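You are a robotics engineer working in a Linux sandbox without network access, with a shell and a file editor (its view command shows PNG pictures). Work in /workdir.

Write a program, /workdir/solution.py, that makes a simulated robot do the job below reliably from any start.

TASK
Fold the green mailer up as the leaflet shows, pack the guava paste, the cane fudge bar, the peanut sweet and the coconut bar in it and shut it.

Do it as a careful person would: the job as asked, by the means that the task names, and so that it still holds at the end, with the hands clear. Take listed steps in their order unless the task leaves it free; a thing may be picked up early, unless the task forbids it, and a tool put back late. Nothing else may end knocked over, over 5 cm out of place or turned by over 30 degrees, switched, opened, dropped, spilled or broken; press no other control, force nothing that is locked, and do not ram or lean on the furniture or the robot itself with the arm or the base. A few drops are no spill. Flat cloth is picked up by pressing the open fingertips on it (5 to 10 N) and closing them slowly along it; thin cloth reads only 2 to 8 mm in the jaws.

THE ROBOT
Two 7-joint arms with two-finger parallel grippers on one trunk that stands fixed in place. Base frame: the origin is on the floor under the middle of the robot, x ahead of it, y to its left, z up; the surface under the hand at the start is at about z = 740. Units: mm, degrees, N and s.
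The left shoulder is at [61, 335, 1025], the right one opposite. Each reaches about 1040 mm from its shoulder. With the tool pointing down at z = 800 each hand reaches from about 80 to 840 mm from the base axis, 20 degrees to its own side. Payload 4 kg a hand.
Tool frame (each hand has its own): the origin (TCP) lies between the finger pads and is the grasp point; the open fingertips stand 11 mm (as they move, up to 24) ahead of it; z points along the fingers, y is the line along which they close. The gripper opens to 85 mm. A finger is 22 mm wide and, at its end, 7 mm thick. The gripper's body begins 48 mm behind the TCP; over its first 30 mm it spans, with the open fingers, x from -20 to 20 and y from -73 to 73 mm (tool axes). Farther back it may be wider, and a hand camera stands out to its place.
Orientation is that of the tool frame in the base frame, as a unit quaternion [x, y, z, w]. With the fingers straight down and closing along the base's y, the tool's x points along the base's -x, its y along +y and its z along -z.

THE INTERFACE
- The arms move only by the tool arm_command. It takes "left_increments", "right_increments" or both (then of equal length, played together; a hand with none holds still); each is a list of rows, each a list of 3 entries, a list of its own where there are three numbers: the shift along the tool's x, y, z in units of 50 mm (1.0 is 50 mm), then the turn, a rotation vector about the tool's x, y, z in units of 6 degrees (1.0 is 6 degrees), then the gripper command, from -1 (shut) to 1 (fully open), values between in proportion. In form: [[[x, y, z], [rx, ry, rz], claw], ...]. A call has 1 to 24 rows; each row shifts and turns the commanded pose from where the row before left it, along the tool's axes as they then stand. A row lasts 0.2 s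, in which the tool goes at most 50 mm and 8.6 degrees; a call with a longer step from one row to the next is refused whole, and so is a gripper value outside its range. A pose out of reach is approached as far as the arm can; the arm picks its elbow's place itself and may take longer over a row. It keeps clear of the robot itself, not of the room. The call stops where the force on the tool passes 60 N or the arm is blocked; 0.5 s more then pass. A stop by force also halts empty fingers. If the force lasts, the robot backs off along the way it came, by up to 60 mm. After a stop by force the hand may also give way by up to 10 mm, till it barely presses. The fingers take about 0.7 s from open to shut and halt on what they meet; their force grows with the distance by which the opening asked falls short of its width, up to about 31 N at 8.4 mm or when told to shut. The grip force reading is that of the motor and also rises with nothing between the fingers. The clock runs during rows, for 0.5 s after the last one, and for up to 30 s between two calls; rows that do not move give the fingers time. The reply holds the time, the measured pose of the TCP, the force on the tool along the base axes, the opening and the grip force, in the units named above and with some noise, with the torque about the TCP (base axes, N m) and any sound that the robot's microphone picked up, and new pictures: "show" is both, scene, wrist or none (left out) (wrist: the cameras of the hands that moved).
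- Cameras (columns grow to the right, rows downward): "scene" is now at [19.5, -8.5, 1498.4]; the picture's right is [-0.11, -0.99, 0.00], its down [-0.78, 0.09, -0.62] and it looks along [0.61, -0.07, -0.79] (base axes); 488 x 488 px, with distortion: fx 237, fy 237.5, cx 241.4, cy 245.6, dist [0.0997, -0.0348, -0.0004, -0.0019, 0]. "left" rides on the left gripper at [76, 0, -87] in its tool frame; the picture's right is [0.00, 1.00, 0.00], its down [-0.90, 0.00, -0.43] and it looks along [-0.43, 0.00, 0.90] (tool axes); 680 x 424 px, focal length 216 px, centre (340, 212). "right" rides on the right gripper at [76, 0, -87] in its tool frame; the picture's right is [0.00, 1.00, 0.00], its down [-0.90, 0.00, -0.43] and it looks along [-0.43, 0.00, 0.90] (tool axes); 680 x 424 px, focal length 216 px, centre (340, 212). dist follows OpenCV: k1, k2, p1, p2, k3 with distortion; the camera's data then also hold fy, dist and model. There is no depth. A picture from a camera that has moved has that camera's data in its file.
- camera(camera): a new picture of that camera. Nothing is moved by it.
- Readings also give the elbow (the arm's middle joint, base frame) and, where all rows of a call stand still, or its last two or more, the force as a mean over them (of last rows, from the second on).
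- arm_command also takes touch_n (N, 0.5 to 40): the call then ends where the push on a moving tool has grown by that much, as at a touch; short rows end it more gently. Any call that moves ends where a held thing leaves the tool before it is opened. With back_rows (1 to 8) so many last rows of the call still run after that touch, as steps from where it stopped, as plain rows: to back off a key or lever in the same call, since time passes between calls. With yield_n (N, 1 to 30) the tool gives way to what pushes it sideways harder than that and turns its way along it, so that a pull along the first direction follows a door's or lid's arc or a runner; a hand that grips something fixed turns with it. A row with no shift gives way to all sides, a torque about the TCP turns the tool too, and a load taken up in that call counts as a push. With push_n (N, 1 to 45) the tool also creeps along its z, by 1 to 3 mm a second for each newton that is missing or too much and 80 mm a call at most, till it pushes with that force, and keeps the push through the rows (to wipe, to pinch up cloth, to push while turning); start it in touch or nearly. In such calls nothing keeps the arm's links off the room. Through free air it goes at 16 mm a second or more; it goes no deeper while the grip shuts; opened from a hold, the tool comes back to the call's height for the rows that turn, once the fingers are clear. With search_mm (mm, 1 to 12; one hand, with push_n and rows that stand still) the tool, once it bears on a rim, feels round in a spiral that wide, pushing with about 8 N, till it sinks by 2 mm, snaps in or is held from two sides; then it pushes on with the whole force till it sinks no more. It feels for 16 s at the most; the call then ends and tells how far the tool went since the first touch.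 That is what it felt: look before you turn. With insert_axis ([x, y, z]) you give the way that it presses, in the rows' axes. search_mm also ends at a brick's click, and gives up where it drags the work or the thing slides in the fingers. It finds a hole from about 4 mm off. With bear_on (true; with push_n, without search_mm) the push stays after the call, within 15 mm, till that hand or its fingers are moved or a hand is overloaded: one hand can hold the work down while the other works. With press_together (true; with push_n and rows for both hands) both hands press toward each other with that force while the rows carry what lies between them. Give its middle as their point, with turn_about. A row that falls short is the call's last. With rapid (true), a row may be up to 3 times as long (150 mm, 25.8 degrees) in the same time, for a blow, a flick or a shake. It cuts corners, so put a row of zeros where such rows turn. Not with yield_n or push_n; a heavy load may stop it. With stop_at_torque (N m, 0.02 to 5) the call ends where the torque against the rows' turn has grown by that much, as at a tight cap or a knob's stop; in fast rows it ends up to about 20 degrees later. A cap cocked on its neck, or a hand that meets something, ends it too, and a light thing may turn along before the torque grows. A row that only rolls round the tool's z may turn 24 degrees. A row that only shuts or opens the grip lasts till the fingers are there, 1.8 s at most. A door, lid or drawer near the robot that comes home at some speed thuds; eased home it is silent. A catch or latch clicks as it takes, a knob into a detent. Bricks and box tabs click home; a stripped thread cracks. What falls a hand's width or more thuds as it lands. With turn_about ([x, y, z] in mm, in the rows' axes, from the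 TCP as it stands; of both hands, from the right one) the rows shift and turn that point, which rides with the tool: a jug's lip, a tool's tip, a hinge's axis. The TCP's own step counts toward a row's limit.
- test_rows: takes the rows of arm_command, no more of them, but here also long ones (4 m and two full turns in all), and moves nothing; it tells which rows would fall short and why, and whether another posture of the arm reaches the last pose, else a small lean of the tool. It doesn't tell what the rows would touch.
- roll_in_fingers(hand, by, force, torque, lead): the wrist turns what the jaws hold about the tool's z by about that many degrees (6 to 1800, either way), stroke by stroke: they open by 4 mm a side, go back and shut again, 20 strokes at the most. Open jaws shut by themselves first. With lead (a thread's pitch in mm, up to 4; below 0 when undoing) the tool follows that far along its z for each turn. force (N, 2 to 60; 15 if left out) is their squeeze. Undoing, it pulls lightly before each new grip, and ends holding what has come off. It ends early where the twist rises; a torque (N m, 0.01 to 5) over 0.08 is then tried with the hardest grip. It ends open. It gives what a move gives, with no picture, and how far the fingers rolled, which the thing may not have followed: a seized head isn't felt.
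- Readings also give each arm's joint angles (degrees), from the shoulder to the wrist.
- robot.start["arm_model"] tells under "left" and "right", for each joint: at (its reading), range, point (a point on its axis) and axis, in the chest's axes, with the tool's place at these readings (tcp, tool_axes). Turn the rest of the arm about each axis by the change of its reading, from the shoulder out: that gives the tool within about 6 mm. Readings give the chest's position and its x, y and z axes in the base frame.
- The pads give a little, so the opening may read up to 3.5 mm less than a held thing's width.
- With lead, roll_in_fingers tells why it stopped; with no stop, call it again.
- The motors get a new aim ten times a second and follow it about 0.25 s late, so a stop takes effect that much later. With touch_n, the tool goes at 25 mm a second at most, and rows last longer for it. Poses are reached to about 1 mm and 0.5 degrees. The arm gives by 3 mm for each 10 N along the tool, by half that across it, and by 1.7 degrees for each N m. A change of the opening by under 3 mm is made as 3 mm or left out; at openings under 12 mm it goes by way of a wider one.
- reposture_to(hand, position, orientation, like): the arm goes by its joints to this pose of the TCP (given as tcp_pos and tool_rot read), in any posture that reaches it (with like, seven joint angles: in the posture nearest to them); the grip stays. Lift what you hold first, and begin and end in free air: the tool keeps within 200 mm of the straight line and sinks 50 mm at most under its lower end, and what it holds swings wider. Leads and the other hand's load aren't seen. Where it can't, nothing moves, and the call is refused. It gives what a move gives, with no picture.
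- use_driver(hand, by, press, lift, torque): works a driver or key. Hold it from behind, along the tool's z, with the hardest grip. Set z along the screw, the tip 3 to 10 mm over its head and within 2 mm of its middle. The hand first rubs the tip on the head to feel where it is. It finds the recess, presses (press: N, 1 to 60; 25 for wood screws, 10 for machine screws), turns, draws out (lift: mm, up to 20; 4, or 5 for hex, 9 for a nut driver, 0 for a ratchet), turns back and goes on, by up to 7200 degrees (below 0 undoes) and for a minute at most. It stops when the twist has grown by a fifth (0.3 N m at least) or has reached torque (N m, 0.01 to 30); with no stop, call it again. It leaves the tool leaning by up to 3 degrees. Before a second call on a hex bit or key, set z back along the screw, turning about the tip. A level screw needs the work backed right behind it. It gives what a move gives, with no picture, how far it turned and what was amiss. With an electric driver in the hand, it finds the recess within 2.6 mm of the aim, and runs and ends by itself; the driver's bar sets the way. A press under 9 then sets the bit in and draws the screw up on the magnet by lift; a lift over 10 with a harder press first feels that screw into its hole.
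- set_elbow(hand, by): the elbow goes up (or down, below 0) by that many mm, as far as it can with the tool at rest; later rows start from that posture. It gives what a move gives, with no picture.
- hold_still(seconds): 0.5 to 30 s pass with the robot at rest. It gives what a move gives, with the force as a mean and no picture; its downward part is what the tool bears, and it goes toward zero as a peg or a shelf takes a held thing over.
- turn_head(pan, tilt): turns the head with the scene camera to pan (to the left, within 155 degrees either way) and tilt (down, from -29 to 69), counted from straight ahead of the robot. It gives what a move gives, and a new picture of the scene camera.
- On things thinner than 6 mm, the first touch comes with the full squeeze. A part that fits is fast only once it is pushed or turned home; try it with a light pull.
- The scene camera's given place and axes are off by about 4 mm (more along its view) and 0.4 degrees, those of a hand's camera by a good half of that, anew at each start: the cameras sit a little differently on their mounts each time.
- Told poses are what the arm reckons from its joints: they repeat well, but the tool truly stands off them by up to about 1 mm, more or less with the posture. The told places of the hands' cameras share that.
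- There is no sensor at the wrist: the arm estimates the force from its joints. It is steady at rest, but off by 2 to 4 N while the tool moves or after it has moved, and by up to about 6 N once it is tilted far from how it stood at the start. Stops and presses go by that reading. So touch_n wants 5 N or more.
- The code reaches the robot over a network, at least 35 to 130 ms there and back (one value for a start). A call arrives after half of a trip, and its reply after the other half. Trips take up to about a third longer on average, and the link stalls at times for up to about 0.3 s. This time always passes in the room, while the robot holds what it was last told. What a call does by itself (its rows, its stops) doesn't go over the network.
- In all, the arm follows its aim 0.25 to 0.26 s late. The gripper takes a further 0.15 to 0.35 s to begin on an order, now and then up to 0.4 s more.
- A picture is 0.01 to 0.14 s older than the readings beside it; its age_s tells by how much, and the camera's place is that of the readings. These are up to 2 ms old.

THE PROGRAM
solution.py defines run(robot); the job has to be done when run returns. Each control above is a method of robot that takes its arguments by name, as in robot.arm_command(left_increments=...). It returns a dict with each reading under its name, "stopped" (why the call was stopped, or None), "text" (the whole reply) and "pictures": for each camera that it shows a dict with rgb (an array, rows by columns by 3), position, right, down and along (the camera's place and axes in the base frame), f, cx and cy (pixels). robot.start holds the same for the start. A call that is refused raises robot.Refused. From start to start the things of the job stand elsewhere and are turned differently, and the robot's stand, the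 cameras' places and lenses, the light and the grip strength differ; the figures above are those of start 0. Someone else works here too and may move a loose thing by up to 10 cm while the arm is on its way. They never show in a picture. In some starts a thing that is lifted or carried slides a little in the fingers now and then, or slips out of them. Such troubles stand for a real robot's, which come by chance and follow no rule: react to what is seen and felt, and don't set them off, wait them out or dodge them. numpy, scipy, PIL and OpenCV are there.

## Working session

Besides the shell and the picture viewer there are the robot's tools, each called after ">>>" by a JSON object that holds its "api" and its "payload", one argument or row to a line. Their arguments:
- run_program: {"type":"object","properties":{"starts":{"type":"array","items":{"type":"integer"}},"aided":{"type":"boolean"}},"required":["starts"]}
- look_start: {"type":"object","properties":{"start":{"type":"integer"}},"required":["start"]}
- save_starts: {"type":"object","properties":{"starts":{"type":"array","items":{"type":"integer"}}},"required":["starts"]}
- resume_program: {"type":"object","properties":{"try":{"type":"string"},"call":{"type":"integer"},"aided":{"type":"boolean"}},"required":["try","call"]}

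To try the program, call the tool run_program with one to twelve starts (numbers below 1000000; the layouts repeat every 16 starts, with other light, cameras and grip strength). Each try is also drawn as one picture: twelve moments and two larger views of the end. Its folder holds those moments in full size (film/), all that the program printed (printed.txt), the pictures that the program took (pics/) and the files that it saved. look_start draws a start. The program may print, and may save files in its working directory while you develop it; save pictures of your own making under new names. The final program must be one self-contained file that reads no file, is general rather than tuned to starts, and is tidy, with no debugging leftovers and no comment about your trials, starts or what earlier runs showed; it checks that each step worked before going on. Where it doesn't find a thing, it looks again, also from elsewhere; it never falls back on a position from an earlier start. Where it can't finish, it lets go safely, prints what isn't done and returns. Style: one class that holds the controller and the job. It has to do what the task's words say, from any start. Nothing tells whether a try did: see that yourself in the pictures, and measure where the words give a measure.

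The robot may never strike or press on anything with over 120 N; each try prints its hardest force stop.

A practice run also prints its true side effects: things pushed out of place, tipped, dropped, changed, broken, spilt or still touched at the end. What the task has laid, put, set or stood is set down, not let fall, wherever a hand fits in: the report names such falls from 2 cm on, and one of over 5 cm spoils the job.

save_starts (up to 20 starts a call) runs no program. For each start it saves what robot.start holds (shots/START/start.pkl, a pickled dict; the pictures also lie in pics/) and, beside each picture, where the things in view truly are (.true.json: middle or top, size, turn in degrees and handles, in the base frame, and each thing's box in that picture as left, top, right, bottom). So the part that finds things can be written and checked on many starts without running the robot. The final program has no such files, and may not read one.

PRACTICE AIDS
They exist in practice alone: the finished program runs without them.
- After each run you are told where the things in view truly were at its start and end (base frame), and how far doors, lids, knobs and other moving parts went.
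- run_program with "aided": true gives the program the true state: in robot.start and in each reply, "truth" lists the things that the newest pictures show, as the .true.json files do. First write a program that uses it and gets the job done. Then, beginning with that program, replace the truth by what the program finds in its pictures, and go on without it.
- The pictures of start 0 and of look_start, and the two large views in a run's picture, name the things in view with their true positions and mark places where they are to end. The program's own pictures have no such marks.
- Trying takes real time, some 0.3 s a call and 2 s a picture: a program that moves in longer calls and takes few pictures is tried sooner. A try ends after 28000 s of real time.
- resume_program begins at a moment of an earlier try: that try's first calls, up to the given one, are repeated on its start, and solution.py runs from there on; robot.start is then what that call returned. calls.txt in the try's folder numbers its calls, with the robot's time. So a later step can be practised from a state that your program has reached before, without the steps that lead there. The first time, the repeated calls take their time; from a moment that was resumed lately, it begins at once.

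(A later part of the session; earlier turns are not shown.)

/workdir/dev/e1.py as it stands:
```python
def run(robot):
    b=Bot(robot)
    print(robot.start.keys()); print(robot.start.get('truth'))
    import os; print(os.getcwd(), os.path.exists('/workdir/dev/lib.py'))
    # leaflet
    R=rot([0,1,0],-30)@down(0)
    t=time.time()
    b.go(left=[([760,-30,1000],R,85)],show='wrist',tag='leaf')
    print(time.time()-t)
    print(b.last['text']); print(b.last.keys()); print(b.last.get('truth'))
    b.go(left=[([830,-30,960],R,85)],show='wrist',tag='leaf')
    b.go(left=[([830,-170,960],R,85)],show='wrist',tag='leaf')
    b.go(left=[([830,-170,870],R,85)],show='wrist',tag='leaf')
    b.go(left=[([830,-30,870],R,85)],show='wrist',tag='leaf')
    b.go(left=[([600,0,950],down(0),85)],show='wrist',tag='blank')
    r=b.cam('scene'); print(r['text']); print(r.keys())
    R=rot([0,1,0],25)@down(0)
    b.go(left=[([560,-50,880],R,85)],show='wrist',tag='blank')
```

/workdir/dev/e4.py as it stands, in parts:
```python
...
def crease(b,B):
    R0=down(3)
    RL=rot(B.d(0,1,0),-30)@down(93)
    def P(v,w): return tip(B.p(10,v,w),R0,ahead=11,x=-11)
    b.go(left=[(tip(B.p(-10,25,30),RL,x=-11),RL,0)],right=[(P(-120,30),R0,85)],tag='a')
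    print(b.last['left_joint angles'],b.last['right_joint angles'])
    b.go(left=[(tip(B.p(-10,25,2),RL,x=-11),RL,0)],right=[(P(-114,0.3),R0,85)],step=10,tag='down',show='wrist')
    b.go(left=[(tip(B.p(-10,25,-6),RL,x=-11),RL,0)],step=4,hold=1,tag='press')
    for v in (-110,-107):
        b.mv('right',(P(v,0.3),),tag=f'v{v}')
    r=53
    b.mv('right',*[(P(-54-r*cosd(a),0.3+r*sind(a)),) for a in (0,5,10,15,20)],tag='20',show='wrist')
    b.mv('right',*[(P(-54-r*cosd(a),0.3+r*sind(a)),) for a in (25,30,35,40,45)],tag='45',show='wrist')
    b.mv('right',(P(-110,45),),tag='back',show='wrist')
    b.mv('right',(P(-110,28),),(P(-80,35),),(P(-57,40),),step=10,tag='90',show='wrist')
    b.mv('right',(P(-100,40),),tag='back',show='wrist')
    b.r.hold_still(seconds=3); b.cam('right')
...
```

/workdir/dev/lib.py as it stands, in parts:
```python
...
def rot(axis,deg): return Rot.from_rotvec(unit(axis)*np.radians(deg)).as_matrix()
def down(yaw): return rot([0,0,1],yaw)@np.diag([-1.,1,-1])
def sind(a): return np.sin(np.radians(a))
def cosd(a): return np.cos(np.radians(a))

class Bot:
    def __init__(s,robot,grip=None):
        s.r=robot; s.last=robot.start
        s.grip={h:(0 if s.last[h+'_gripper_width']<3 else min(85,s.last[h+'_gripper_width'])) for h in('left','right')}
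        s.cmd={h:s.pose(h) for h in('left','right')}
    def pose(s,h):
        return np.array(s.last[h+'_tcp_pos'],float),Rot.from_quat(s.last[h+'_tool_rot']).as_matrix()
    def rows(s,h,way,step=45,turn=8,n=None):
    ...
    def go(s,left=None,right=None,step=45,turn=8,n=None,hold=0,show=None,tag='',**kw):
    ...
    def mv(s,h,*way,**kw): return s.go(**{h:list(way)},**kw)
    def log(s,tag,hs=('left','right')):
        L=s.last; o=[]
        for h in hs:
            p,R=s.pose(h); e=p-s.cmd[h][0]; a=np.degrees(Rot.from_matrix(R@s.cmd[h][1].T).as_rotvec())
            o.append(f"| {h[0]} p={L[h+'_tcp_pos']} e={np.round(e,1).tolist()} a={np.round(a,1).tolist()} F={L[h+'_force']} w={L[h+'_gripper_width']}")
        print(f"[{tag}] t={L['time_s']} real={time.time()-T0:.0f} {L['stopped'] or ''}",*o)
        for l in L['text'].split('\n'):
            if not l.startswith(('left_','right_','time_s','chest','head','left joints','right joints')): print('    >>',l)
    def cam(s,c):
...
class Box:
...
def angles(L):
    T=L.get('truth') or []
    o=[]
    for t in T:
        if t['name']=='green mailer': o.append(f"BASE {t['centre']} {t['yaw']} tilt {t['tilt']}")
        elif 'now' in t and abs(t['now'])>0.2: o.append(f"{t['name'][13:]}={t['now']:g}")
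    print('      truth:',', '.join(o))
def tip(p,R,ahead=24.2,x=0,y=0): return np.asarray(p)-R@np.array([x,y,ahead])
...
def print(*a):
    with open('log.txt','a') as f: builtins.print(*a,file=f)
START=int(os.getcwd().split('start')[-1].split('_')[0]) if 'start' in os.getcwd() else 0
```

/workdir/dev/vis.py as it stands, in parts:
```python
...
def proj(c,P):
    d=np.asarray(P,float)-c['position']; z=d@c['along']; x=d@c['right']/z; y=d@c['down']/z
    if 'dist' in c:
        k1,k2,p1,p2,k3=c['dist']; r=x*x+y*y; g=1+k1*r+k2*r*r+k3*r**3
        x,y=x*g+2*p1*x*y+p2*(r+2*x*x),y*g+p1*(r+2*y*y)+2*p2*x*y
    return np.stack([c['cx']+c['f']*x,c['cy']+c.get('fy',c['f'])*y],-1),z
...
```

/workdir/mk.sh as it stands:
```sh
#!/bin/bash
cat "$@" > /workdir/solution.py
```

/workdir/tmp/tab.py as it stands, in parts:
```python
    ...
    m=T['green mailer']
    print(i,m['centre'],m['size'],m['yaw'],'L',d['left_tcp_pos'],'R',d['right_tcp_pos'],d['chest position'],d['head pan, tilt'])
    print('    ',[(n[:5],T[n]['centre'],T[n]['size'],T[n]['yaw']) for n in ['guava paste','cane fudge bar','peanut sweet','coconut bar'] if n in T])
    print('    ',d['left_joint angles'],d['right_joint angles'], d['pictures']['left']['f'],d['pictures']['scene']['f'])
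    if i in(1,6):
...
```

```bash
mkdir -p /workdir/sur && cd /workdir/sur && cat > kin.py <<'EOF'
import numpy as np
from scipy.spatial.transform import Rotation as Rot
def rod(a,t):
    K=np.array([[0,-a[2],a[1]],[a[2],0,-a[0]],[-a[1],a[0],0]]); return np.eye(3)+np.sin(t)*K+(1-np.cos(t))*K@K
def rotvec(R):
    v=np.array([R[2,1]-R[1,2],R[0,2]-R[2,0],R[1,0]-R[0,1]])/2; s=np.linalg.norm(v); c=(np.trace(R)-1)/2
    if s<1e-9: return v
    return v/s*np.arctan2(s,c)
class Arm:
    def __init__(s,start,h):
        m=start['arm_model'][h]; C=np.array(start['chest position']); A=np.array(start['chest axes']).T
        s.at=np.radians(m['at']); s.lim=np.radians(m['range']); s.pt=np.array(m['point'])@A.T+C
        s.ax=np.array(m['axis'])@A.T; s.ax/=np.linalg.norm(s.ax,axis=1)[:,None]
        s.tcp=A@np.array(m['tcp'])+C; s.T=Rot.from_matrix(A@np.array(m['tool_axes']).T).as_matrix(); s.q=s.at.copy()
    def fk(s,q):
        R=np.eye(3); t=np.zeros(3); P=[];X=[]
        for i in range(7):
            P.append(R@s.pt[i]+t); X.append(R@s.ax[i]); Q=rod(s.ax[i],q[i]-s.at[i]); t=t+R@(s.pt[i]-Q@s.pt[i]); R=R@Q
        return R@s.tcp+t,R@s.T,np.array(P),np.array(X)
    def ik(s,p,R,q=None,it=30):
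        q=(s.q if q is None else q).copy()
        for _ in range(it):
            a,B,P,X=s.fk(q); e=np.r_[(p-a)/1000,rotvec(R@B.T)*.3]
            if np.abs(e).max()<2e-5: break
            J=np.vstack([np.cross(X,(a-P)/1000).T,X.T*.3]); free=np.ones(7,bool)
            for _ in range(3):
                Jf=J*free; dq=Jf.T@np.linalg.solve(Jf@Jf.T+1e-4*np.eye(6),e)
                bad=((q+dq<s.lim[:,0])|(q+dq>s.lim[:,1]))&free
                if not bad.any(): break
                free&=~bad
            q=np.clip(q+dq*min(1,.2/max(np.abs(dq).max(),1e-9)),s.lim[:,0],s.lim[:,1])
        a,B,P,X=s.fk(q)
        return q,np.linalg.norm(p-a),np.degrees(np.linalg.norm(rotvec(R@B.T)))
    def caps(s,q=None):
        a,B,P,X=s.fk(s.q if q is None else q)
        return [(P[1],P[3],52),(P[3],P[5],48),(P[5],a-B[:,2]*145,46)]
def segdist(a,b,c,d):
    t=np.linspace(0,1,25)[:,None]; P=a+t*(b-a); e=d-c; k=np.clip((P-c)@e/(e@e),0,1)[:,None]
    return np.linalg.norm(P-c-k*e,axis=1).min()
EOF
cat > sim.py <<'EOF'
"""Local stand-in for the robot: floating compliant hands, a creased blank, sweets."""
import numpy as np, mujoco, pickle, json, cv2, copy, os
from scipy.spatial.transform import Rotation as Rot
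from scipy.spatial import ConvexHull
from kin import Arm, segdist, rotvec, rod
TH=2.5
def f(v,k=1e-3): return ' '.join(f'{x*k:.6f}' for x in np.ravel(v))
def mir(P,su=1,sv=1): return [(u*su,v*sv) for u,v in P]
def rect(a,b,c,d): return [(a,c),(b,c),(b,d),(a,d)]
EAR=[(89.5,56),(134,56),(139,60),(139,93),(115,107),(89.5,108.5)]
WING=[(82,114),(96,118),(110,129),(122,142),(131,160),(131,193),(82,210)]
TUCK=[(-77.5,217),(77.5,217),(77.5,251),(72.2,263.7),(59.5,269),(-59.5,269),(-72.2,263.7),(-77.5,251)]
PARTS={'base':(None,None,None,rect(-93,93,-54,54),0),
 'front wall':('base',(0,-54),(-1,0),rect(-89.5,89.5,-110,-54),180),
 'back wall':('base',(0,54),(1,0),rect(-89.5,89.5,54,112),180),
 'lid':('back wall',(0,112),(1,0),rect(-83,83,112,217),166),
 'tuck flap':('lid',(0,217),(1,0),TUCK,155)}
for n,su in(('right',1),('left',-1)):
    ax=(0,-su)
    PARTS[n+' front ear']=('front wall',(89.5*su,0),ax,mir(EAR,su,-1),52)
    PARTS[n+' back ear']=('back wall',(89.5*su,0),ax,mir(EAR,su,1),52)
    PARTS[n+' outer wall']=('base',(93*su,0),ax,mir(rect(93,150.5,-54,54),su),108)
    PARTS[n+' wall top']=(n+' outer wall',(150.5*su,0),ax,mir(rect(150.5,157.5,-51,51),su),102)
    PARTS[n+' inner wall']=(n+' wall top',(157.5*su,0),ax,mir([(157.5,-51),(212,-48),(212,48),(157.5,51)],su),102)
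    PARTS[n+' lid wing']=('lid',(82*su,0),ax,mir(WING,su),96)
SWEETS={'guava paste':((66,40,20),'.75 .15 .15'),'cane fudge bar':((64,38,20),'.5 .3 .15'),'peanut sweet':((58,38,18),'.9 .75 .1'),'coconut bar':((68,34,18),'.95 .95 .95')}
class Refused(Exception): pass
class Sim:
    Refused=Refused
    def __init__(s,start=10,pose=None,My=.25,ey=14.3,muT=.45,muC=.4,sweets=None,edge=None,law=None):
        s.st=pickle.load(open(f'/workdir/shots/{start%16}/start.pkl','rb'))
        T={t['name']:t for t in json.load(open(f'/workdir/shots/{start%16}/pics/000_scene.true.json'))['things']}
        for c in('left','right'):
            for t in json.load(open(f'/workdir/shots/{start%16}/pics/000_{c}.true.json'))['things']: T.setdefault(t['name'],t)
        pose=pose or (*T['green mailer']['centre'][:2],T['green mailer']['yaw'])
        s.edge=edge or (462 if start%16 in(11,14) else 407); s.ey=np.radians(ey); s.law=law
        s.meshes=[]; X=[]
        def mesh(V): s.meshes.append(f'<mesh name="m{len(s.meshes)}" vertex="{f(V)}"/>'); return f'm{len(s.meshes)-1}'
        def prism(P,x0,x1): return mesh([(x,y,z) for x in(x0,x1) for y,z in P])
        def part(n):
            par,h,ax,P,L=PARTS[n]; P=np.array(P,float); area=ConvexHull(P).volume
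            if len(P)==4 and 'inner' not in n and 'ear' not in n:
                g=f'type="box" pos="{f([*P.mean(0),0])}" size="{f([*np.ptp(P,axis=0)/2,TH/2])}"'
            else: g=f'type="mesh" mesh="{mesh([(u,v,w) for u,v in P for w in(-TH/2,TH/2)])}"'
            o=f'<geom name="{n}" {g} mass="{area*.5e-6}" friction="{muC}" rgba=".25 .55 .35 1" contype="1" conaffinity="7"/>'
            if par:
                k=My*L/180/s.ey
                o+=f'<joint name="{n}" pos="{f([*h,0])}" axis="{ax[0]} {ax[1]} 0" stiffness="{k}" damping="{k*.02}" armature="2e-5" frictionloss="{k*.012}" range="-60 {92 if "top" in n or "inner" in n else 150}"/>'
            else: o+='<freejoint name="base"/>'
            for c in PARTS:
                if PARTS[c][0]==n: o+=f'<body name="{c}">{part(c)}</body>'
            return o
        X.append(f'<body name="base" pos="{f([pose[0],pose[1],740+TH/2])}" euler="0 0 {pose[2]}">{part("base")}</body>')
        for i,(n,(sz,col)) in enumerate(SWEETS.items()):
            t=T.get(n,{'centre':[600,[350,420,-400,-470][i]],'yaw':0}); c=(sweets or {}).get(n,(*t['centre'][:2],t['yaw']))
            X.append(f'<body name="{n}" pos="{f([c[0],c[1],740+sz[2]/2])}" euler="0 0 {c[2]}"><freejoint name="{n}"/><geom name="{n}" type="box" size="{f(sz,.5e-3)}" mass=".05" friction=".5" rgba="{col} 1" contype="1" conaffinity="7"/></body>')
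        EQ=[];TE=[];AC=[]
        for h,ct,ca in(('left',2,5),('right',4,3)):
            G=lambda n,g,col='.15 .15 .15',mu=.5,m=.01: f'<geom name="{h[0]}.{n}" {g} rgba="{col} 1" contype="{ct}" conaffinity="{ca}" friction="{mu}" priority="1" mass="{m}"/>'
            box=lambda a,b,c,d,e,g_: f'type="box" pos="{f([(a+b)/2,(c+d)/2,(e+g_)/2])}" size="{f([(b-a)/2,(d-c)/2,(g_-e)/2])}"'
            o=G('palm','type="mesh" mesh="%s"'%mesh([(x*a,y*b,z) for x,y,z in((15,14,-60),(19.5,30,-70),(30,40,-90),(37.5,22,-103),(20,42,-103)) for a in(1,-1) for b in(1,-1)]))
            o+=G('body','type="cylinder" pos="0 0 -.1225" size=".039 .0195"')+G('wrist','type="cylinder" pos="0 0 -.245" size=".046 .103"','.8 .8 .8')
            o+=G('plug',box(-55,-30,-14,14,-118,-85))+G('cam',box(65,92,-14,14,-112,-84))+G('vis',box(35,80,-46,46,-175,-140),'.7 .7 .7')
            for k,yaw in(('a',0),('b',180)):
                n=h[0]+k; lim='solimplimit="0.95 0.99 0.001" solreflimit="0.005 1"'
                o+=f'''<body pos="0 0 -.1384" euler="0 0 {yaw}" gravcomp="1">
 <body name="{n}d" pos="0 .0306011 .054904" gravcomp="1"><joint name="{n}d" axis="1 0 0" range="0 45.84" armature=".005" damping=".1" {lim}/>{G(k+'driver','type="mesh" mesh="%s"'%prism([(-6,-6),(-6,6),(37,2),(37,-10)],-10,10))}
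  <body name="{n}c" pos="0 .0315 -.0041" gravcomp="1"><joint name="{n}c" axis="1 0 0" range="-90 0" armature=".001" {lim}/>{G(k+'coupler','type="mesh" mesh="%s"'%prism([(-5,-5),(5,-5),(11,50),(1,52)],-13.5,13.5))}</body></body>
 <body name="{n}s" pos="0 .0132 .0609" gravcomp="1"><joint name="{n}s" axis="1 0 0" range="-17 45.84" armature=".001" stiffness=".05" springref="150" damping=".00125"/>{G(k+'link','type="mesh" mesh="%s"'%prism([(-6,0),(0,-6),(43,44),(37,50),(31,46)],-19.5,19.5))}
  <body name="{n}f" pos="0 .055 .0375" gravcomp="1"><joint name="{n}f" axis="1 0 0" pos="0 -.018 .0065" range="-50 50" armature=".001" {lim}/>{G(k+'follower','type="mesh" mesh="%s"'%prism([(5,-3),(4,5),(-11,12),(-23,12),(-23,2),(0,-5)],-13.5,13.5))}
   {G(k+'back',box(-11,11,-18.5,-13.5,10,45))}{G(k+'pad',box(-11,11,-25.5,-18.5,13.5,51),'.45 .45 .45',.9)}</body></body></body>'''
                EQ.append(f'<connect anchor="0 0 0" body1="{n}f" body2="{n}c" solimp="0.95 0.99 0.001" solref="0.005 1"/>')
            n=h[0]; EQ.append(f'<joint joint1="{n}ad" joint2="{n}bd" solimp="0.95 0.99 0.001" solref="0.005 1"/>')
            TE.append(f'<fixed name="{h}"><joint joint="{n}ad" coef=".5"/><joint joint="{n}bd" coef=".5"/></fixed>')
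            AC.append(f'<position name="{h}" tendon="{h}" kp="45" kv="1.5" forcerange="-3.4 3.4"/>')
            q=s.st[h+'_tool_rot']
            X.append(f'<body name="{h}" pos="{f(s.st[h+"_tcp_pos"])}" quat="{q[3]} {q[0]} {q[1]} {q[2]}" gravcomp="1"><joint name="{h}" type="free"/><inertial pos="0 0 0" mass="2" diaginertia=".03 .03 .03"/>{o}</body>')
        xml=f'''<mujoco><option timestep=".001" cone="elliptic" impratio="10" integrator="implicitfast"><flag multiccd="enable"/></option>
<default><geom solref=".004 1" solimp=".95 .99 .001"/></default><asset>{''.join(s.meshes)}</asset><worldbody>
<geom name="table" type="box" pos="{f([s.edge+400,-300,720])}" size=".4 .85 .02" friction="{muT}" priority="1" rgba=".6 .4 .27 1" contype="1" conaffinity="7"/>
<geom name="floor" type="plane" size="3 3 .1" contype="1" conaffinity="7"/>
{''.join(X)}</worldbody><equality>{''.join(EQ)}</equality><tendon>{''.join(TE)}</tendon><actuator>{''.join(AC)}</actuator></mujoco>'''
        s.m=m=mujoco.MjModel.from_xml_string(xml); s.d=d=mujoco.MjData(m)
        s.hinges=[n for n in PARTS if n!='base']; s.ha=np.array([m.joint(n).qposadr[0] for n in s.hinges])
        s.H={}
        for h in('left','right'):
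            j=m.joint(h); da=j.dofadr[0]; m.dof_damping[da:da+3]=130; m.dof_damping[da+3:da+6]=2.
            R=Rot.from_quat(s.st[h+'_tool_rot']).as_matrix(); p=np.array(s.st[h+'_tcp_pos'],float)
            s.H[h]=dict(b=m.body(h).id,qa=j.qposadr[0],da=da,cmd=(p,R),aim=(p.copy(),R.copy()),g=85.,ga=0.,arm=Arm(s.st,h),F=np.zeros(3),M=np.zeros(3))
        s.head=list(s.st['head pan, tilt']); s.latched={}; s.touch={}; s.warn=[]; s.faces=None; s.film=[]; s.filmdt=None; s.tf=0
        mujoco.mj_forward(m,d); s.run(.05); s.start=s.reply(None,'',[]); s.start['arm_model']=s.st['arm_model']
    def save(s,fn): pickle.dump((s.d.qpos.copy(),s.m.qpos_spring.copy(),{h:(H['cmd'],H['aim'],H['g'],H['ga'],H['arm'].q) for h,H in s.H.items()},s.latched,s.d.time),open(fn,'wb'))
    def load(s,fn):
        q,sp,Hs,s.latched,s.d.time=pickle.load(open(fn,'rb')); s.d.qpos[:]=q; s.m.qpos_spring[:]=sp; s.d.qvel[:]=0; s.tf=s.d.time
        for h,v in Hs.items(): H=s.H[h]; H['cmd'],H['aim'],H['g'],H['ga'],H['arm'].q=v
        mujoco.mj_forward(s.m,s.d); s.run(.05); s.start=s.reply(None,'',[]); s.start['arm_model']=s.st['arm_model']
    def set(s,**a):
        for n,v in a.items():
            i=s.ha[s.hinges.index(n.replace('_',' '))]; s.d.qpos[i]=s.m.qpos_spring[i]=np.radians(v)
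        mujoco.mj_forward(s.m,s.d)
    def pose(s,h):
        b=s.H[h]['b']; return s.d.xpos[b]*1000,s.d.xmat[b].reshape(3,3).copy()
    def run(s,T,goal=None):
        m,d=s.m,s.d; n=max(1,int(round(T/.004))); seg={}
        for h,H in s.H.items():
            p0,R0=H['aim']; p1,R1=(goal or {}).get(h,H['aim']); rv=rotvec(R0.T@R1); a=np.linalg.norm(rv)
            seg[h]=(p0,(p1-p0)/n,R0,rod(rv/a,a/n) if a>1e-9 else np.eye(3),rv/T)
            H['aim']=(p1,R1)
        Rk={h:v[2] for h,v in seg.items()}
        for i in range(n):
            for k,(h,H) in enumerate(s.H.items()):
                p0,dp,_,dR,w=seg[h]; Rk[h]=Rk[h]@dR; b=H['b']; R=d.xmat[b].reshape(3,3)
                e=p0+dp*(i+1)-d.xpos[b]*1000; F=e*(2.6,2.6,1.7); M=rotvec(Rk[h]@R.T)*34
                H['F']=-F; H['M']=-M; d.xfrc_applied[b,:3]=F+130*dp/4; d.xfrc_applied[b,3:]=M+2*(R@w)
                ga=np.radians(40.06)-np.arcsin((H['g']/2-5.5)/57.5) if H['g']>.3 else .9
                H['ga']+=np.clip(ga-H['ga'],-.0046,.0046); d.ctrl[k]=H['ga']
            q=d.qpos[s.ha]; r=m.qpos_spring[s.ha]
            m.qpos_spring[s.ha]=s.law(s,q,r) if s.law else np.clip(r,q-s.ey,q+s.ey)
            for side in s.latched:
                for x in(' outer wall',' wall top',' inner wall'): m.qpos_spring[s.ha[s.hinges.index(side+x)]]=np.pi/2
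            mujoco.mj_step(m,d,4)
            if i%10==0: s.contacts()
        if s.filmdt and d.time>=s.tf: s.tf=d.time+s.filmdt; s.snap()
    def contacts(s):
        m,d=s.m,s.d; c6=np.zeros(6); now={}
        for i in range(d.ncon):
            c=d.contact[i]; a,b=m.geom(c.geom1).name,m.geom(c.geom2).name
            if (a in PARTS or a in SWEETS) and b=='table' or (b in PARTS or b in SWEETS) and a=='table': continue
            mujoco.mj_contactForce(m,d,i,c6); k=tuple(sorted(x[:2]+x[3:] if x[1]=='.' and x[2] in'ab' and x[2:] not in('body',) else x for x in(a,b))); now[k]=now.get(k,0)+c6[0]
        for k,v in now.items(): s.touch[k]=max(s.touch.get(k,0),v)
        B=d.body('base')
        for side,su in(('left',-1),('right',1)):
            I=d.body(side+' inner wall'); t=B.xmat.reshape(3,3).T@(I.xpos+I.xmat.reshape(3,3)@np.array([.212*su,0,0])-B.xpos)*1000
            if side not in s.latched and t[2]<6 and 84.5<t[0]*su<90: s.latched[side]=1; s.warn.append('click '+side)
    def angles(s): return {n:float(np.degrees(s.d.qpos[a])) for n,a in zip(s.hinges,s.ha)}
    def truth(s):
        o=[]
        for n in['base',*SWEETS]:
            b=s.d.body(n); R=b.xmat.reshape(3,3)
            o.append(dict(name='green mailer' if n=='base' else n,centre=np.round(b.xpos*1000,1).tolist(),yaw=round(float(np.degrees(np.arctan2(R[1,0],R[0,0]))),1),tilt=round(float(np.degrees(np.arccos(min(1,R[2,2])))),1)))
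        return o+[dict(name='green mailer '+n,now=round(a,1)) for n,a in s.angles().items()]
    def cam(s,c):
        if c=='scene':
            pan,tilt=np.radians(s.head); al=np.array([np.cos(pan)*np.cos(tilt),np.sin(pan)*np.cos(tilt),-np.sin(tilt)]); r=np.array([np.sin(pan),-np.cos(pan),0])
            return dict(position=np.array([19.5,-8.5,1498.4]),right=r,down=np.cross(al,r),along=al,f=237.,cx=244.,cy=244.,size=(488,488))
        p,R=s.pose(c); a=np.radians(25.5)
        return dict(position=p+R@[76,0,-87],right=R[:,1],down=R@[-np.cos(a),0,-np.sin(a)],along=R@[-np.sin(a),0,np.cos(a)],f=216.,cx=340.,cy=212.,size=(680,424))
    def reply(s,stopped,text,cams):
        o=dict(stopped=stopped,time_s=round(s.d.time,1),text=text,truth=s.truth(),pictures={})
        for h,H in s.H.items():
            p,R=s.pose(h); w=np.linalg.norm(s.d.geom(h[0]+'.apad').xpos-s.d.geom(h[0]+'.bpad').xpos)*1000-7
            o.update({h+'_tcp_pos':np.round(p,1).tolist(),h+'_tool_rot':Rot.from_matrix(R).as_quat().tolist(),h+'_force':np.round(H['F'],1).tolist(),h+'_wrist_torque':np.round(H['M'],2).tolist(),h+'_gripper_width':round(max(0.,float(w)),1),h+'_gripper_force':round(float(s.d.actuator(h).force[0])/.11,1),h+'_joint angles':np.round(np.degrees(H['arm'].q),1).tolist(),h+'_elbow':np.round(H['arm'].fk(H['arm'].q)[2][3]).tolist()})
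        for c in cams:
            C=s.cam(c); C['rgb']=s.render(C,edges=False) if s.images else None; o['pictures'][c]=C
        big=[f'{a}/{b} {v:.1f}' for (a,b),v in s.touch.items() if v>.3]
        if big: o['text']+='\ncontacts: '+'; '.join(big)
        if s.warn: o['text']+='\nWARN '+'; '.join(dict.fromkeys(s.warn))
        s.touch={}; s.warn=[]
        return o
    images=False
    def camera(s,camera): return s.reply(None,'',[camera])
    def hold_still(s,seconds): s.run(min(seconds,1)); return s.reply(None,'',[])
    def turn_head(s,pan,tilt): s.head=[pan,tilt]; return s.reply(None,'',['scene'])
    def arm_command(s,left_increments=None,right_increments=None,show=None,touch_n=None,**kw):
        rows={h:v for h,v in(('left',left_increments),('right',right_increments)) if v}; stop=None; F0={h:s.H[h]['F'].copy() for h in rows}; worst={}; near=1e9; gap=(20,'')
        for i in range(len(next(iter(rows.values())))):
            old={h:s.H[h]['cmd'] for h in rows}
            for h,v in rows.items():
                H=s.H[h]; p,R=H['cmd']; a,b,g=v[i]
                if np.linalg.norm(a)>1.0001 or np.linalg.norm(b)*6>(24.01 if abs(b[0])+abs(b[1])<1e-9 else 8.601) or abs(g)>1: raise Refused('row too long')
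                H['cmd']=(p+R@np.array(a)*50,R@Rot.from_rotvec(np.radians(np.array(b)*6)).as_matrix()); H['g']=(g+1)*42.5
                A=H['arm']; A.q,ep,er=A.ik(*H['cmd'])
                if ep>1 or er>.5: worst[h]=f'{h} UNREACHED {ep:.0f}mm {er:.0f}deg'
                for k in np.nonzero(np.minimum(A.q-A.lim[:,0],A.lim[:,1]-A.q)<.03)[0]: s.warn.append(f'{h} j{k+1} limit')
                for a_,b_,r_ in A.caps():
                    for P in(a_,b_):
                        if P[0]>s.edge-r_ and P[2]<745+r_: s.warn.append(f'{h} arm near table')
            near=min(near,*[segdist(a,b,c,e)-r1-r2 for a,b,r1 in s.H['left']['arm'].caps() for c,e,r2 in s.H['right']['arm'].caps()])
            L=max(np.linalg.norm(s.H[h]['cmd'][0]-old[h][0]) for h in rows); T=max(.2,L/25) if touch_n else .2; n=int(round(T/.04))
            for k in range(1,n+1):
                s.run(.04,{h:(old[h][0]+(s.H[h]['cmd'][0]-old[h][0])*k/n,old[h][1]@Rot.from_rotvec(rotvec(old[h][1].T@s.H[h]['cmd'][1])*k/n).as_matrix()) for h in rows})
                for h in rows:
                    dp=s.H[h]['cmd'][0]-old[h][0]
                    if np.linalg.norm(s.H[h]['F'])>60: stop='force'
                    if touch_n and dp.any() and -(s.H[h]['F']-F0[h])@dp/np.linalg.norm(dp)>touch_n: stop='touch'
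                if stop: break
            gap=min(gap,s.handgap())
            if stop:
                for h in rows: s.H[h]['cmd']=s.pose(h); s.H[h]['aim']=s.pose(h)
                break
        s.run(.3); s.warn+=list(worst.values())
        if near<25: s.warn.append(f'arms {near:.0f}mm apart')
        if gap[0]<12: s.warn.append(f'hands {gap[0]:.0f}mm apart {gap[1]}')
        return s.reply(stop,'',{'both':['scene',*rows],'scene':['scene'],'wrist':list(rows)}.get(show,[]))
    def handgap(s):
        if not hasattr(s,'hg'): s.hg=[[i for i in range(s.m.ngeom) if s.m.geom(i).name.startswith(x)] for x in('l.','r.')]
        best=(20,''); X=s.d.geom_xpos; rb=s.m.geom_rbound
        for i in s.hg[0]:
            for j in s.hg[1]:
                if np.linalg.norm(X[i]-X[j])-rb[i]-rb[j]<.02:
                    best=min(best,(mujoco.mj_geomDistance(s.m,s.d,i,j,.02,None)*1000,s.m.geom(i).name+'/'+s.m.geom(j).name))
        return best
    def geomfaces(s):
        m=s.m; out=[]
        for i in range(m.ngeom):
            t=m.geom_type[i]; z=m.geom_size[i]
            if t==0: continue
            if t==6: V=np.array([(a,b,c) for a in(-1,1) for b in(-1,1) for c in(-1,1)])*z
            elif t==5: V=np.array([(np.cos(a)*z[0],np.sin(a)*z[0],c*z[1]) for a in np.arange(12)*np.pi/6 for c in(-1,1)])
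            else: k=m.geom_dataid[i]; V=m.mesh_vert[m.mesh_vertadr[k]:m.mesh_vertadr[k]+m.mesh_vertnum[k]].astype(float)
            E=ConvexHull(V*1000).equations; E=E[np.unique(np.round(E,3),axis=0,return_index=True)[1]]; out.append((i,V*1000,E))
        return out
    def render(s,C,edges=True,skip=()):
        if s.faces is None: s.faces=s.geomfaces()
        W,Hh=C['size']; Z=np.full((Hh,W),1e9,np.float32); I=np.full((Hh,W,3),95,np.float32); ID=np.zeros((Hh,W),np.int32); A=np.array([C['right'],C['down'],C['along']])
        for i,V,E in s.faces:
            if s.m.geom(i).name in skip: continue
            R=A@s.d.geom_xmat[i].reshape(3,3); t=A@(s.d.geom_xpos[i]*1000-C['position']); P=V@R.T+t
            if P[:,2].max()<1: continue
            if P[:,2].min()<1: x0,x1,y0,y1=0,W,0,Hh
            else:
                u=C['cx']+C['f']*P[:,0]/P[:,2]; v=C['cy']+C['f']*P[:,1]/P[:,2]; x0,x1,y0,y1=int(max(0,u.min()-1)),int(min(W,u.max()+2)),int(max(0,v.min()-1)),int(min(Hh,v.max()+2))
                if x0>=x1 or y0>=y1: continue
            N=(E[:,:3]@R.T).astype(np.float32); c=(E[:,3]-N@t).astype(np.float32)
            if (c<=0).all(): continue
            xs=((np.arange(x0,x1)+.5-C['cx'])/C['f']).astype(np.float32); ys=((np.arange(y0,y1)+.5-C['cy'])/C['f']).astype(np.float32)
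            den=N[:,0,None,None]*xs[None,None]+N[:,1,None,None]*ys[None,:,None]+N[:,2,None,None]; den[den==0]=1e-9; T=-c[:,None,None]/den
            Tin=np.where(den<0,T,-1e9); k=Tin.argmax(0); tin=Tin.max(0); tout=np.where(den>0,T,1e9).min(0)
            hit=(tin<tout)&(tin>1)&(tin<Z[y0:y1,x0:x1]); Z[y0:y1,x0:x1][hit]=tin[hit]; ID[y0:y1,x0:x1][hit]=i*100+k[hit]+1
            col=s.m.geom_rgba[i,:3]*255+(np.array([25,25,70]) if edges and s.m.geom(i).name[:2]=='l.' else np.array([70,25,25]) if edges and s.m.geom(i).name[:2]=='r.' else 0)
            I[y0:y1,x0:x1][hit]=((.75+.4*(N@A@np.array([-.35,.25,.9])))[:,None]*col)[k[hit]]
        if edges: I[1:,1:][(ID[1:,1:]!=ID[:-1,1:])|(ID[1:,1:]!=ID[1:,:-1])]*=.45
        return np.clip(I,0,255).astype(np.uint8)
    def view(s,az,el,at=None,span=420,size=(400,330)):
        at=s.d.body('base').xpos*1000+[0,0,70] if at is None else np.array(at,float); a,e=np.radians([az,el])
        al=np.array([np.cos(a)*np.cos(e),np.sin(a)*np.cos(e),-np.sin(e)]); r=np.array([np.sin(a),-np.cos(a),0])
        return s.render(dict(position=at-al*3000,right=r,down=np.cross(al,r),along=al,f=3000*size[0]/span,cx=size[0]/2,cy=size[1]/2,size=size))
    views=[(40,25)]
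    def snap(s,tag='',views=None,**k):
        for v in views or s.views:
            im=s.view(*v,**k) if not isinstance(v,str) else cv2.resize(s.render(s.cam(v)),(400,330 if v=='scene' else 250))
            im=np.ascontiguousarray(np.pad(im,((0,330-im.shape[0]),(0,0),(0,0)))); cv2.putText(im,f'{s.d.time:.1f} {tag}',(3,14),0,.5,(255,255,0),1); s.film.append(im)
    def sheet(s,fn,cols=4):
        F=s.film+[s.film[0]*0]*(-len(s.film)%cols); cv2.imwrite(fn,np.vstack([np.hstack(F[i:i+cols]) for i in range(0,len(F),cols)])[...,::-1])
EOF
cat > go.py <<'EOF'
# go.py start file.py...  : run an experiment on the stand-in
import sys,os,time; sys.path.insert(0,'/workdir/sur')
from sim import *
st=int(sys.argv[1]); d=f'/workdir/tmp/s_start{st}'; os.makedirs(d,exist_ok=True)
src=''.join(open(x).read() for x in sys.argv[2:]); os.chdir(d); open('log.txt','w').close()
G={}; exec(compile(src,'prog','exec'),G)
r=Sim(st,**G.get('SIMKW',{})); t=time.time()
if 'setup' in G: G['setup'](r)
try: G['run'](r)
finally:
    if r.film: r.sheet('/workdir/tmp/f.png',G.get('COLS',4))
    print('real',round(time.time()-t))
EOF
cd /workdir; cat > sg.sh <<'EOF'
#!/bin/bash
st=$1; shift
python3 /workdir/sur/go.py $st "$@"; cat /workdir/tmp/s_start$st/log.txt | sed -E 's/ a=\[[^]]*\]//g; s/ real=[0-9]*//; s/ w=0.0//g' | grep -v '^ *>> *$' | cut -c1-260
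EOF
chmod +x sg.sh
cat >> dev/lib.py <<'EOF'
def snap(b,tag='',views=None,**k):
    if hasattr(b.r,'snap'): b.r.snap(tag,views,**k)
def base(b):
    m=[t for t in b.last['truth'] if t['name']=='green mailer']
    if m: b.B=Box(m[0]['centre'],m[0]['yaw'])
    return b.B
EOF
cat > dev/e7.py <<'EOF'
def run(robot):
    b=Bot(robot); B=base(b); k=START//16
    # two-finger slide and turn
    RL=rot([1,0,0],-15)@down(0); RR=rot([1,0,0],15)@down(0)
    def two(B,w): return dict(left=[(tip(B.p(-150,0,w),RL),RL,0)],right=[(tip(B.p(150,0,w),RR),RR,0)])
    b.go(**two(B,25),tag='over'); b.go(**two(B,-4),step=12,tag='press')
    B2=Box([478,B.c[1]],B.yaw+25); b.go(**two(B2,-4),step=20,tag='turn',show='scene'); snap(b)
    B=Box([478,B.c[1]],-90); b.go(**two(B,-4),step=20,tag='turn',show='scene')
    b.go(**two(B,40),tag='up',show='scene'); B=base(b)
    RL=rot(B.d(1,0,0),-20)@down(B.yaw+270)
    R0=rot(B.d(1,0,0),35)@down(B.yaw+90)
    def P(v,w): return tip(B.p(0,v,w),R0,x=-11)
    b.go(left=[(b.cmd['left'][0]+[0,0,40],down(90))],right=[(P(-135,70),R0)],tag='a')
    b.go(left=[(tip(B.p(0,-8,30),RL,x=11),RL,0)],tag='a')
    b.go(left=[(tip(B.p(0,-8,-10),RL,x=11),RL,0)],right=[(P(-120,0),),(P(-100,-28),)],step=15,tag='down',show='wrist'); snap(b,'',[(90,5),(40,25)])
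    def arc(a,r=44): return P(-54-r*cosd(a)-1.25*sind(a),1.25+r*sind(a)-1.25*cosd(a))
    b.mv('right',(P(-92,-28),),(P(-92,0),),(P(-92,14),),step=10,tag='lift',hold=1,show='wrist'); snap(b,'',[(90,5)])
    a0=30
    for a in [(60,90,105),(75,120)][k%2]:
        b.mv('right',*[(arc(x),) for x in range(a0,a+1,15)],step=12,tag=f'arc{a}',hold=2,show='wrist'); snap(b,'',[(90,5)])
        if k>1: b.r.hold_still(seconds=3)
        a0=a-30
        b.mv('right',*[(arc(x),) for x in range(a-15,a0-16,-15)],step=20,tag='back',show='wrist')
    b.r.hold_still(seconds=4); b.cam('right'); snap(b)
EOF
./sg.sh 10 dev/lib.py dev/e7.py
```

```text
real 4
[over] t=1.9  | l p=[561.1, 111.1, 788.4] e=[-0.0, 0.0, 0.0] F=[-0.0, 0.0, -0.0] | r p=[576.9, -201.1, 788.4] e=[0.0, -0.0, 0.0] F=[0.0, 0.0, -0.0]
[press] t=2.8  | l p=[561.1, 112.4, 766.2] e=[-0.0, 1.3, 6.8] F=[-0.0, 3.5, 11.7] | r p=[576.9, -202.4, 766.2] e=[0.0, -1.3, 6.8] F=[0.0, -3.5, 11.7]
    >> contacts: r.pad/right wall top 15.1; l.pad/left wall top 15.0
[turn] t=4.7  | l p=[409.4, 92.1, 765.8] e=[1.8, -1.6, 6.4] F=[4.8, -4.2, 10.9] | r p=[546.8, -181.7, 765.7] e=[-1.6, 2.0, 6.3] F=[-4.2, 5.3, 10.8]
    >> contacts: r.pad/right wall top 17.1; l.pad/left wall top 20.1; r.pad/right outer wall 14.8; l.pad/left outer wall 19.8
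      truth: BASE [490.7, -42.9, 741.3] -66.2 tilt 0.0, right wall top=0.8
[turn] t=5.8  | l p=[477.3, 109.3, 765.7] e=[-0.7, -2.0, 6.3] F=[-1.8, -5.2, 10.8] | r p=[478.7, -199.3, 765.7] e=[0.7, 2.0, 6.3] F=[1.9, 5.2, 10.8]
    >> contacts: r.pad/right outer wall 18.9; l.pad/left outer wall 13.8; l.pad/left wall top 16.8
      truth: BASE [490.0, -48.5, 741.3] -92.0 tilt 0.0, right wall top=0.7
[up] t=6.3  | l p=[478.0, 111.3, 803.4] e=[0.0, 0.0, 0.0] F=[0.0, 0.0, 0.0] | r p=[478.0, -201.3, 803.4] e=[-0.0, -0.0, 0.0] F=[-0.0, -0.0, 0.0]
    >> contacts: l.pad/left wall top 0.3
      truth: BASE [490.0, -48.5, 741.2] -92.0 tilt 0.0
[a] t=9.0  | l p=[478.0, 111.3, 843.4] e=[0.0, 0.0, 0.0] F=[-0.0, 0.0, 0.0] | r p=[332.2, -43.0, 823.5] e=[-0.0, -0.0, -0.0] F=[-0.0, -0.0, 0.0]
[a] t=11.7  | l p=[479.9, -48.1, 796.5] e=[-0.0, 0.0, -0.0] F=[-0.0, 0.0, -0.0]
[down] t=13.6  | l p=[479.9, -48.1, 768.7] e=[-0.0, 0.0, 12.2] F=[-0.1, 0.0, 20.7] | r p=[367.2, -44.2, 725.5] e=[0.0, 0.0, -0.0] F=[-0.0, 0.0, -0.0]
    >> contacts: base/l.pad 25.3
      truth: BASE [490.0, -48.5, 741.2] -92.0 tilt 0.0
[lift] t=15.3  | r p=[374.3, -44.5, 765.3] e=[-0.9, -0.0, -2.2] F=[-2.2, 0.1, -3.8]
    >> contacts: base/l.pad 21.6; front wall/r.back 5.8; front wall/r.pad 5.8
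      truth: BASE [490.4, -48.5, 741.2] -92.0 tilt 0.0, front wall=28.5
[arc60] t=16.6  | r p=[388.6, -45.0, 790.0] e=[-1.5, 0.0, -2.2] F=[-3.9, 0.2, -3.8]
    >> contacts: base/l.pad 21.3; front wall/r.back 3.1; front wall/r.pad 6.2
      truth: BASE [490.5, -48.5, 741.2] -92.0 tilt 0.0, front wall=56.1
[back] t=17.5  | r p=[370.4, -44.3, 764.9] e=[0.0, 0.0, -0.0] F=[0.0, -0.0, -0.0]
    >> contacts: base/l.pad 20.7; front wall/r.pad 4.9; front wall/r.back 1.5
      truth: BASE [490.4, -48.5, 741.2] -92.0 tilt 0.0, front wall=42.8
[arc90] t=19.2  | r p=[409.8, -45.7, 798.6] e=[-2.1, 0.1, -0.2] F=[-5.4, 0.2, -0.2]
    >> contacts: base/l.pad 20.8; front wall/r.back 1.9; front wall/r.pad 6.7
      truth: BASE [490.6, -48.5, 741.2] -92.0 tilt 0.0, front wall=86.3
[back] t=20.1  | r p=[381.2, -44.7, 785.0] e=[0.0, -0.0, 0.0] F=[0.0, -0.0, -0.0]
    >> contacts: base/l.pad 20.7; front wall/r.pad 5.0
      truth: BASE [490.6, -48.5, 741.2] -92.0 tilt 0.0, front wall=72.7
[arc105] t=21.6  | r p=[421.3, -46.1, 798.3] e=[-2.0, 0.1, 0.7] F=[-5.2, 0.2, 1.2]
    >> contacts: base/l.pad 20.7; front wall/r.pad 6.6
      truth: BASE [490.7, -48.5, 741.2] -92.0 tilt 0.0, front wall=101.1
[back] t=22.5  | r p=[390.1, -45.0, 792.2] e=[0.0, 0.0, -0.0] F=[0.0, -0.0, -0.0]
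    >> contacts: base/l.pad 20.7; front wall/r.pad 5.0
      truth: BASE [490.7, -48.5, 741.2] -92.0 tilt 0.0, front wall=87.5
      truth: BASE [490.7, -48.5, 741.2] -92.0 tilt 0.0, front wall=87.5
```

View /workdir/tmp/f.png

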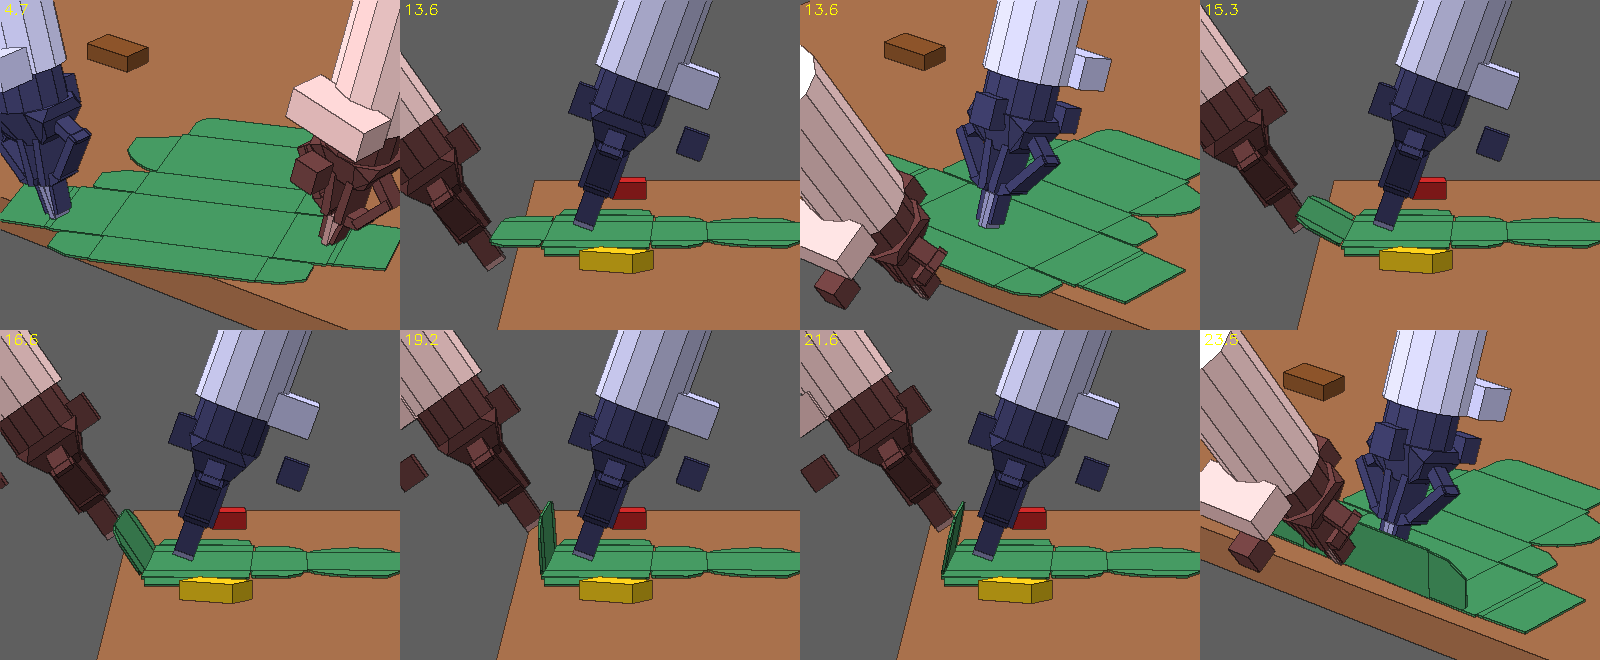

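```bash
cd /workdir; sed -i 's/B.p(0,v,w),R0/B.p(25,v,w),R0/; s/\[478,/[468,/g' dev/e7.py
python3 - <<'EOF'
import re
s=open('/workdir/dev/lib.py').read()
s=s.replace("""        for l in L['text'].split('\\n'):""","""        with open('joints.txt','a') as f: builtins.print(json.dumps([tag]+[[L[h+'_tcp_pos'],L[h+'_tool_rot'],L[h+'_joint angles']] for h in('left','right')]),file=f)
        for l in L['text'].split('\\n'):""")
open('/workdir/dev/lib.py','w').write(s)
EOF
./mk.sh dev/lib.py dev/e7.py; ./sg.sh 10 dev/lib.py dev/e7.py | grep -i -E "warn|error|truth"
```

```text
      truth: BASE [479.8, -42.5, 741.3] -65.9 tilt 0.0, right wall top=0.8
      truth: BASE [479.2, -48.1, 741.3] -91.7 tilt 0.0, right wall top=0.7
      truth: BASE [479.2, -48.1, 741.2] -91.7 tilt 0.0
      truth: BASE [479.2, -48.1, 741.2] -91.7 tilt 0.0
      truth: BASE [479.5, -48.1, 741.2] -91.6 tilt 0.0, front wall=28.6
      truth: BASE [479.6, -48.1, 741.2] -91.6 tilt 0.0, front wall=56.1
      truth: BASE [479.6, -48.1, 741.2] -91.6 tilt 0.0, front wall=42.8
      truth: BASE [479.8, -48.1, 741.2] -91.6 tilt 0.0, front wall=86.3
      truth: BASE [479.8, -48.1, 741.2] -91.6 tilt 0.0, front wall=72.7
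      truth: BASE [479.9, -48.1, 741.2] -91.6 tilt 0.0, front wall=101.1
      truth: BASE [479.9, -48.1, 741.2] -91.6 tilt 0.0, front wall=87.5
      truth: BASE [479.9, -48.1, 741.2] -91.6 tilt 0.0, front wall=87.5
```

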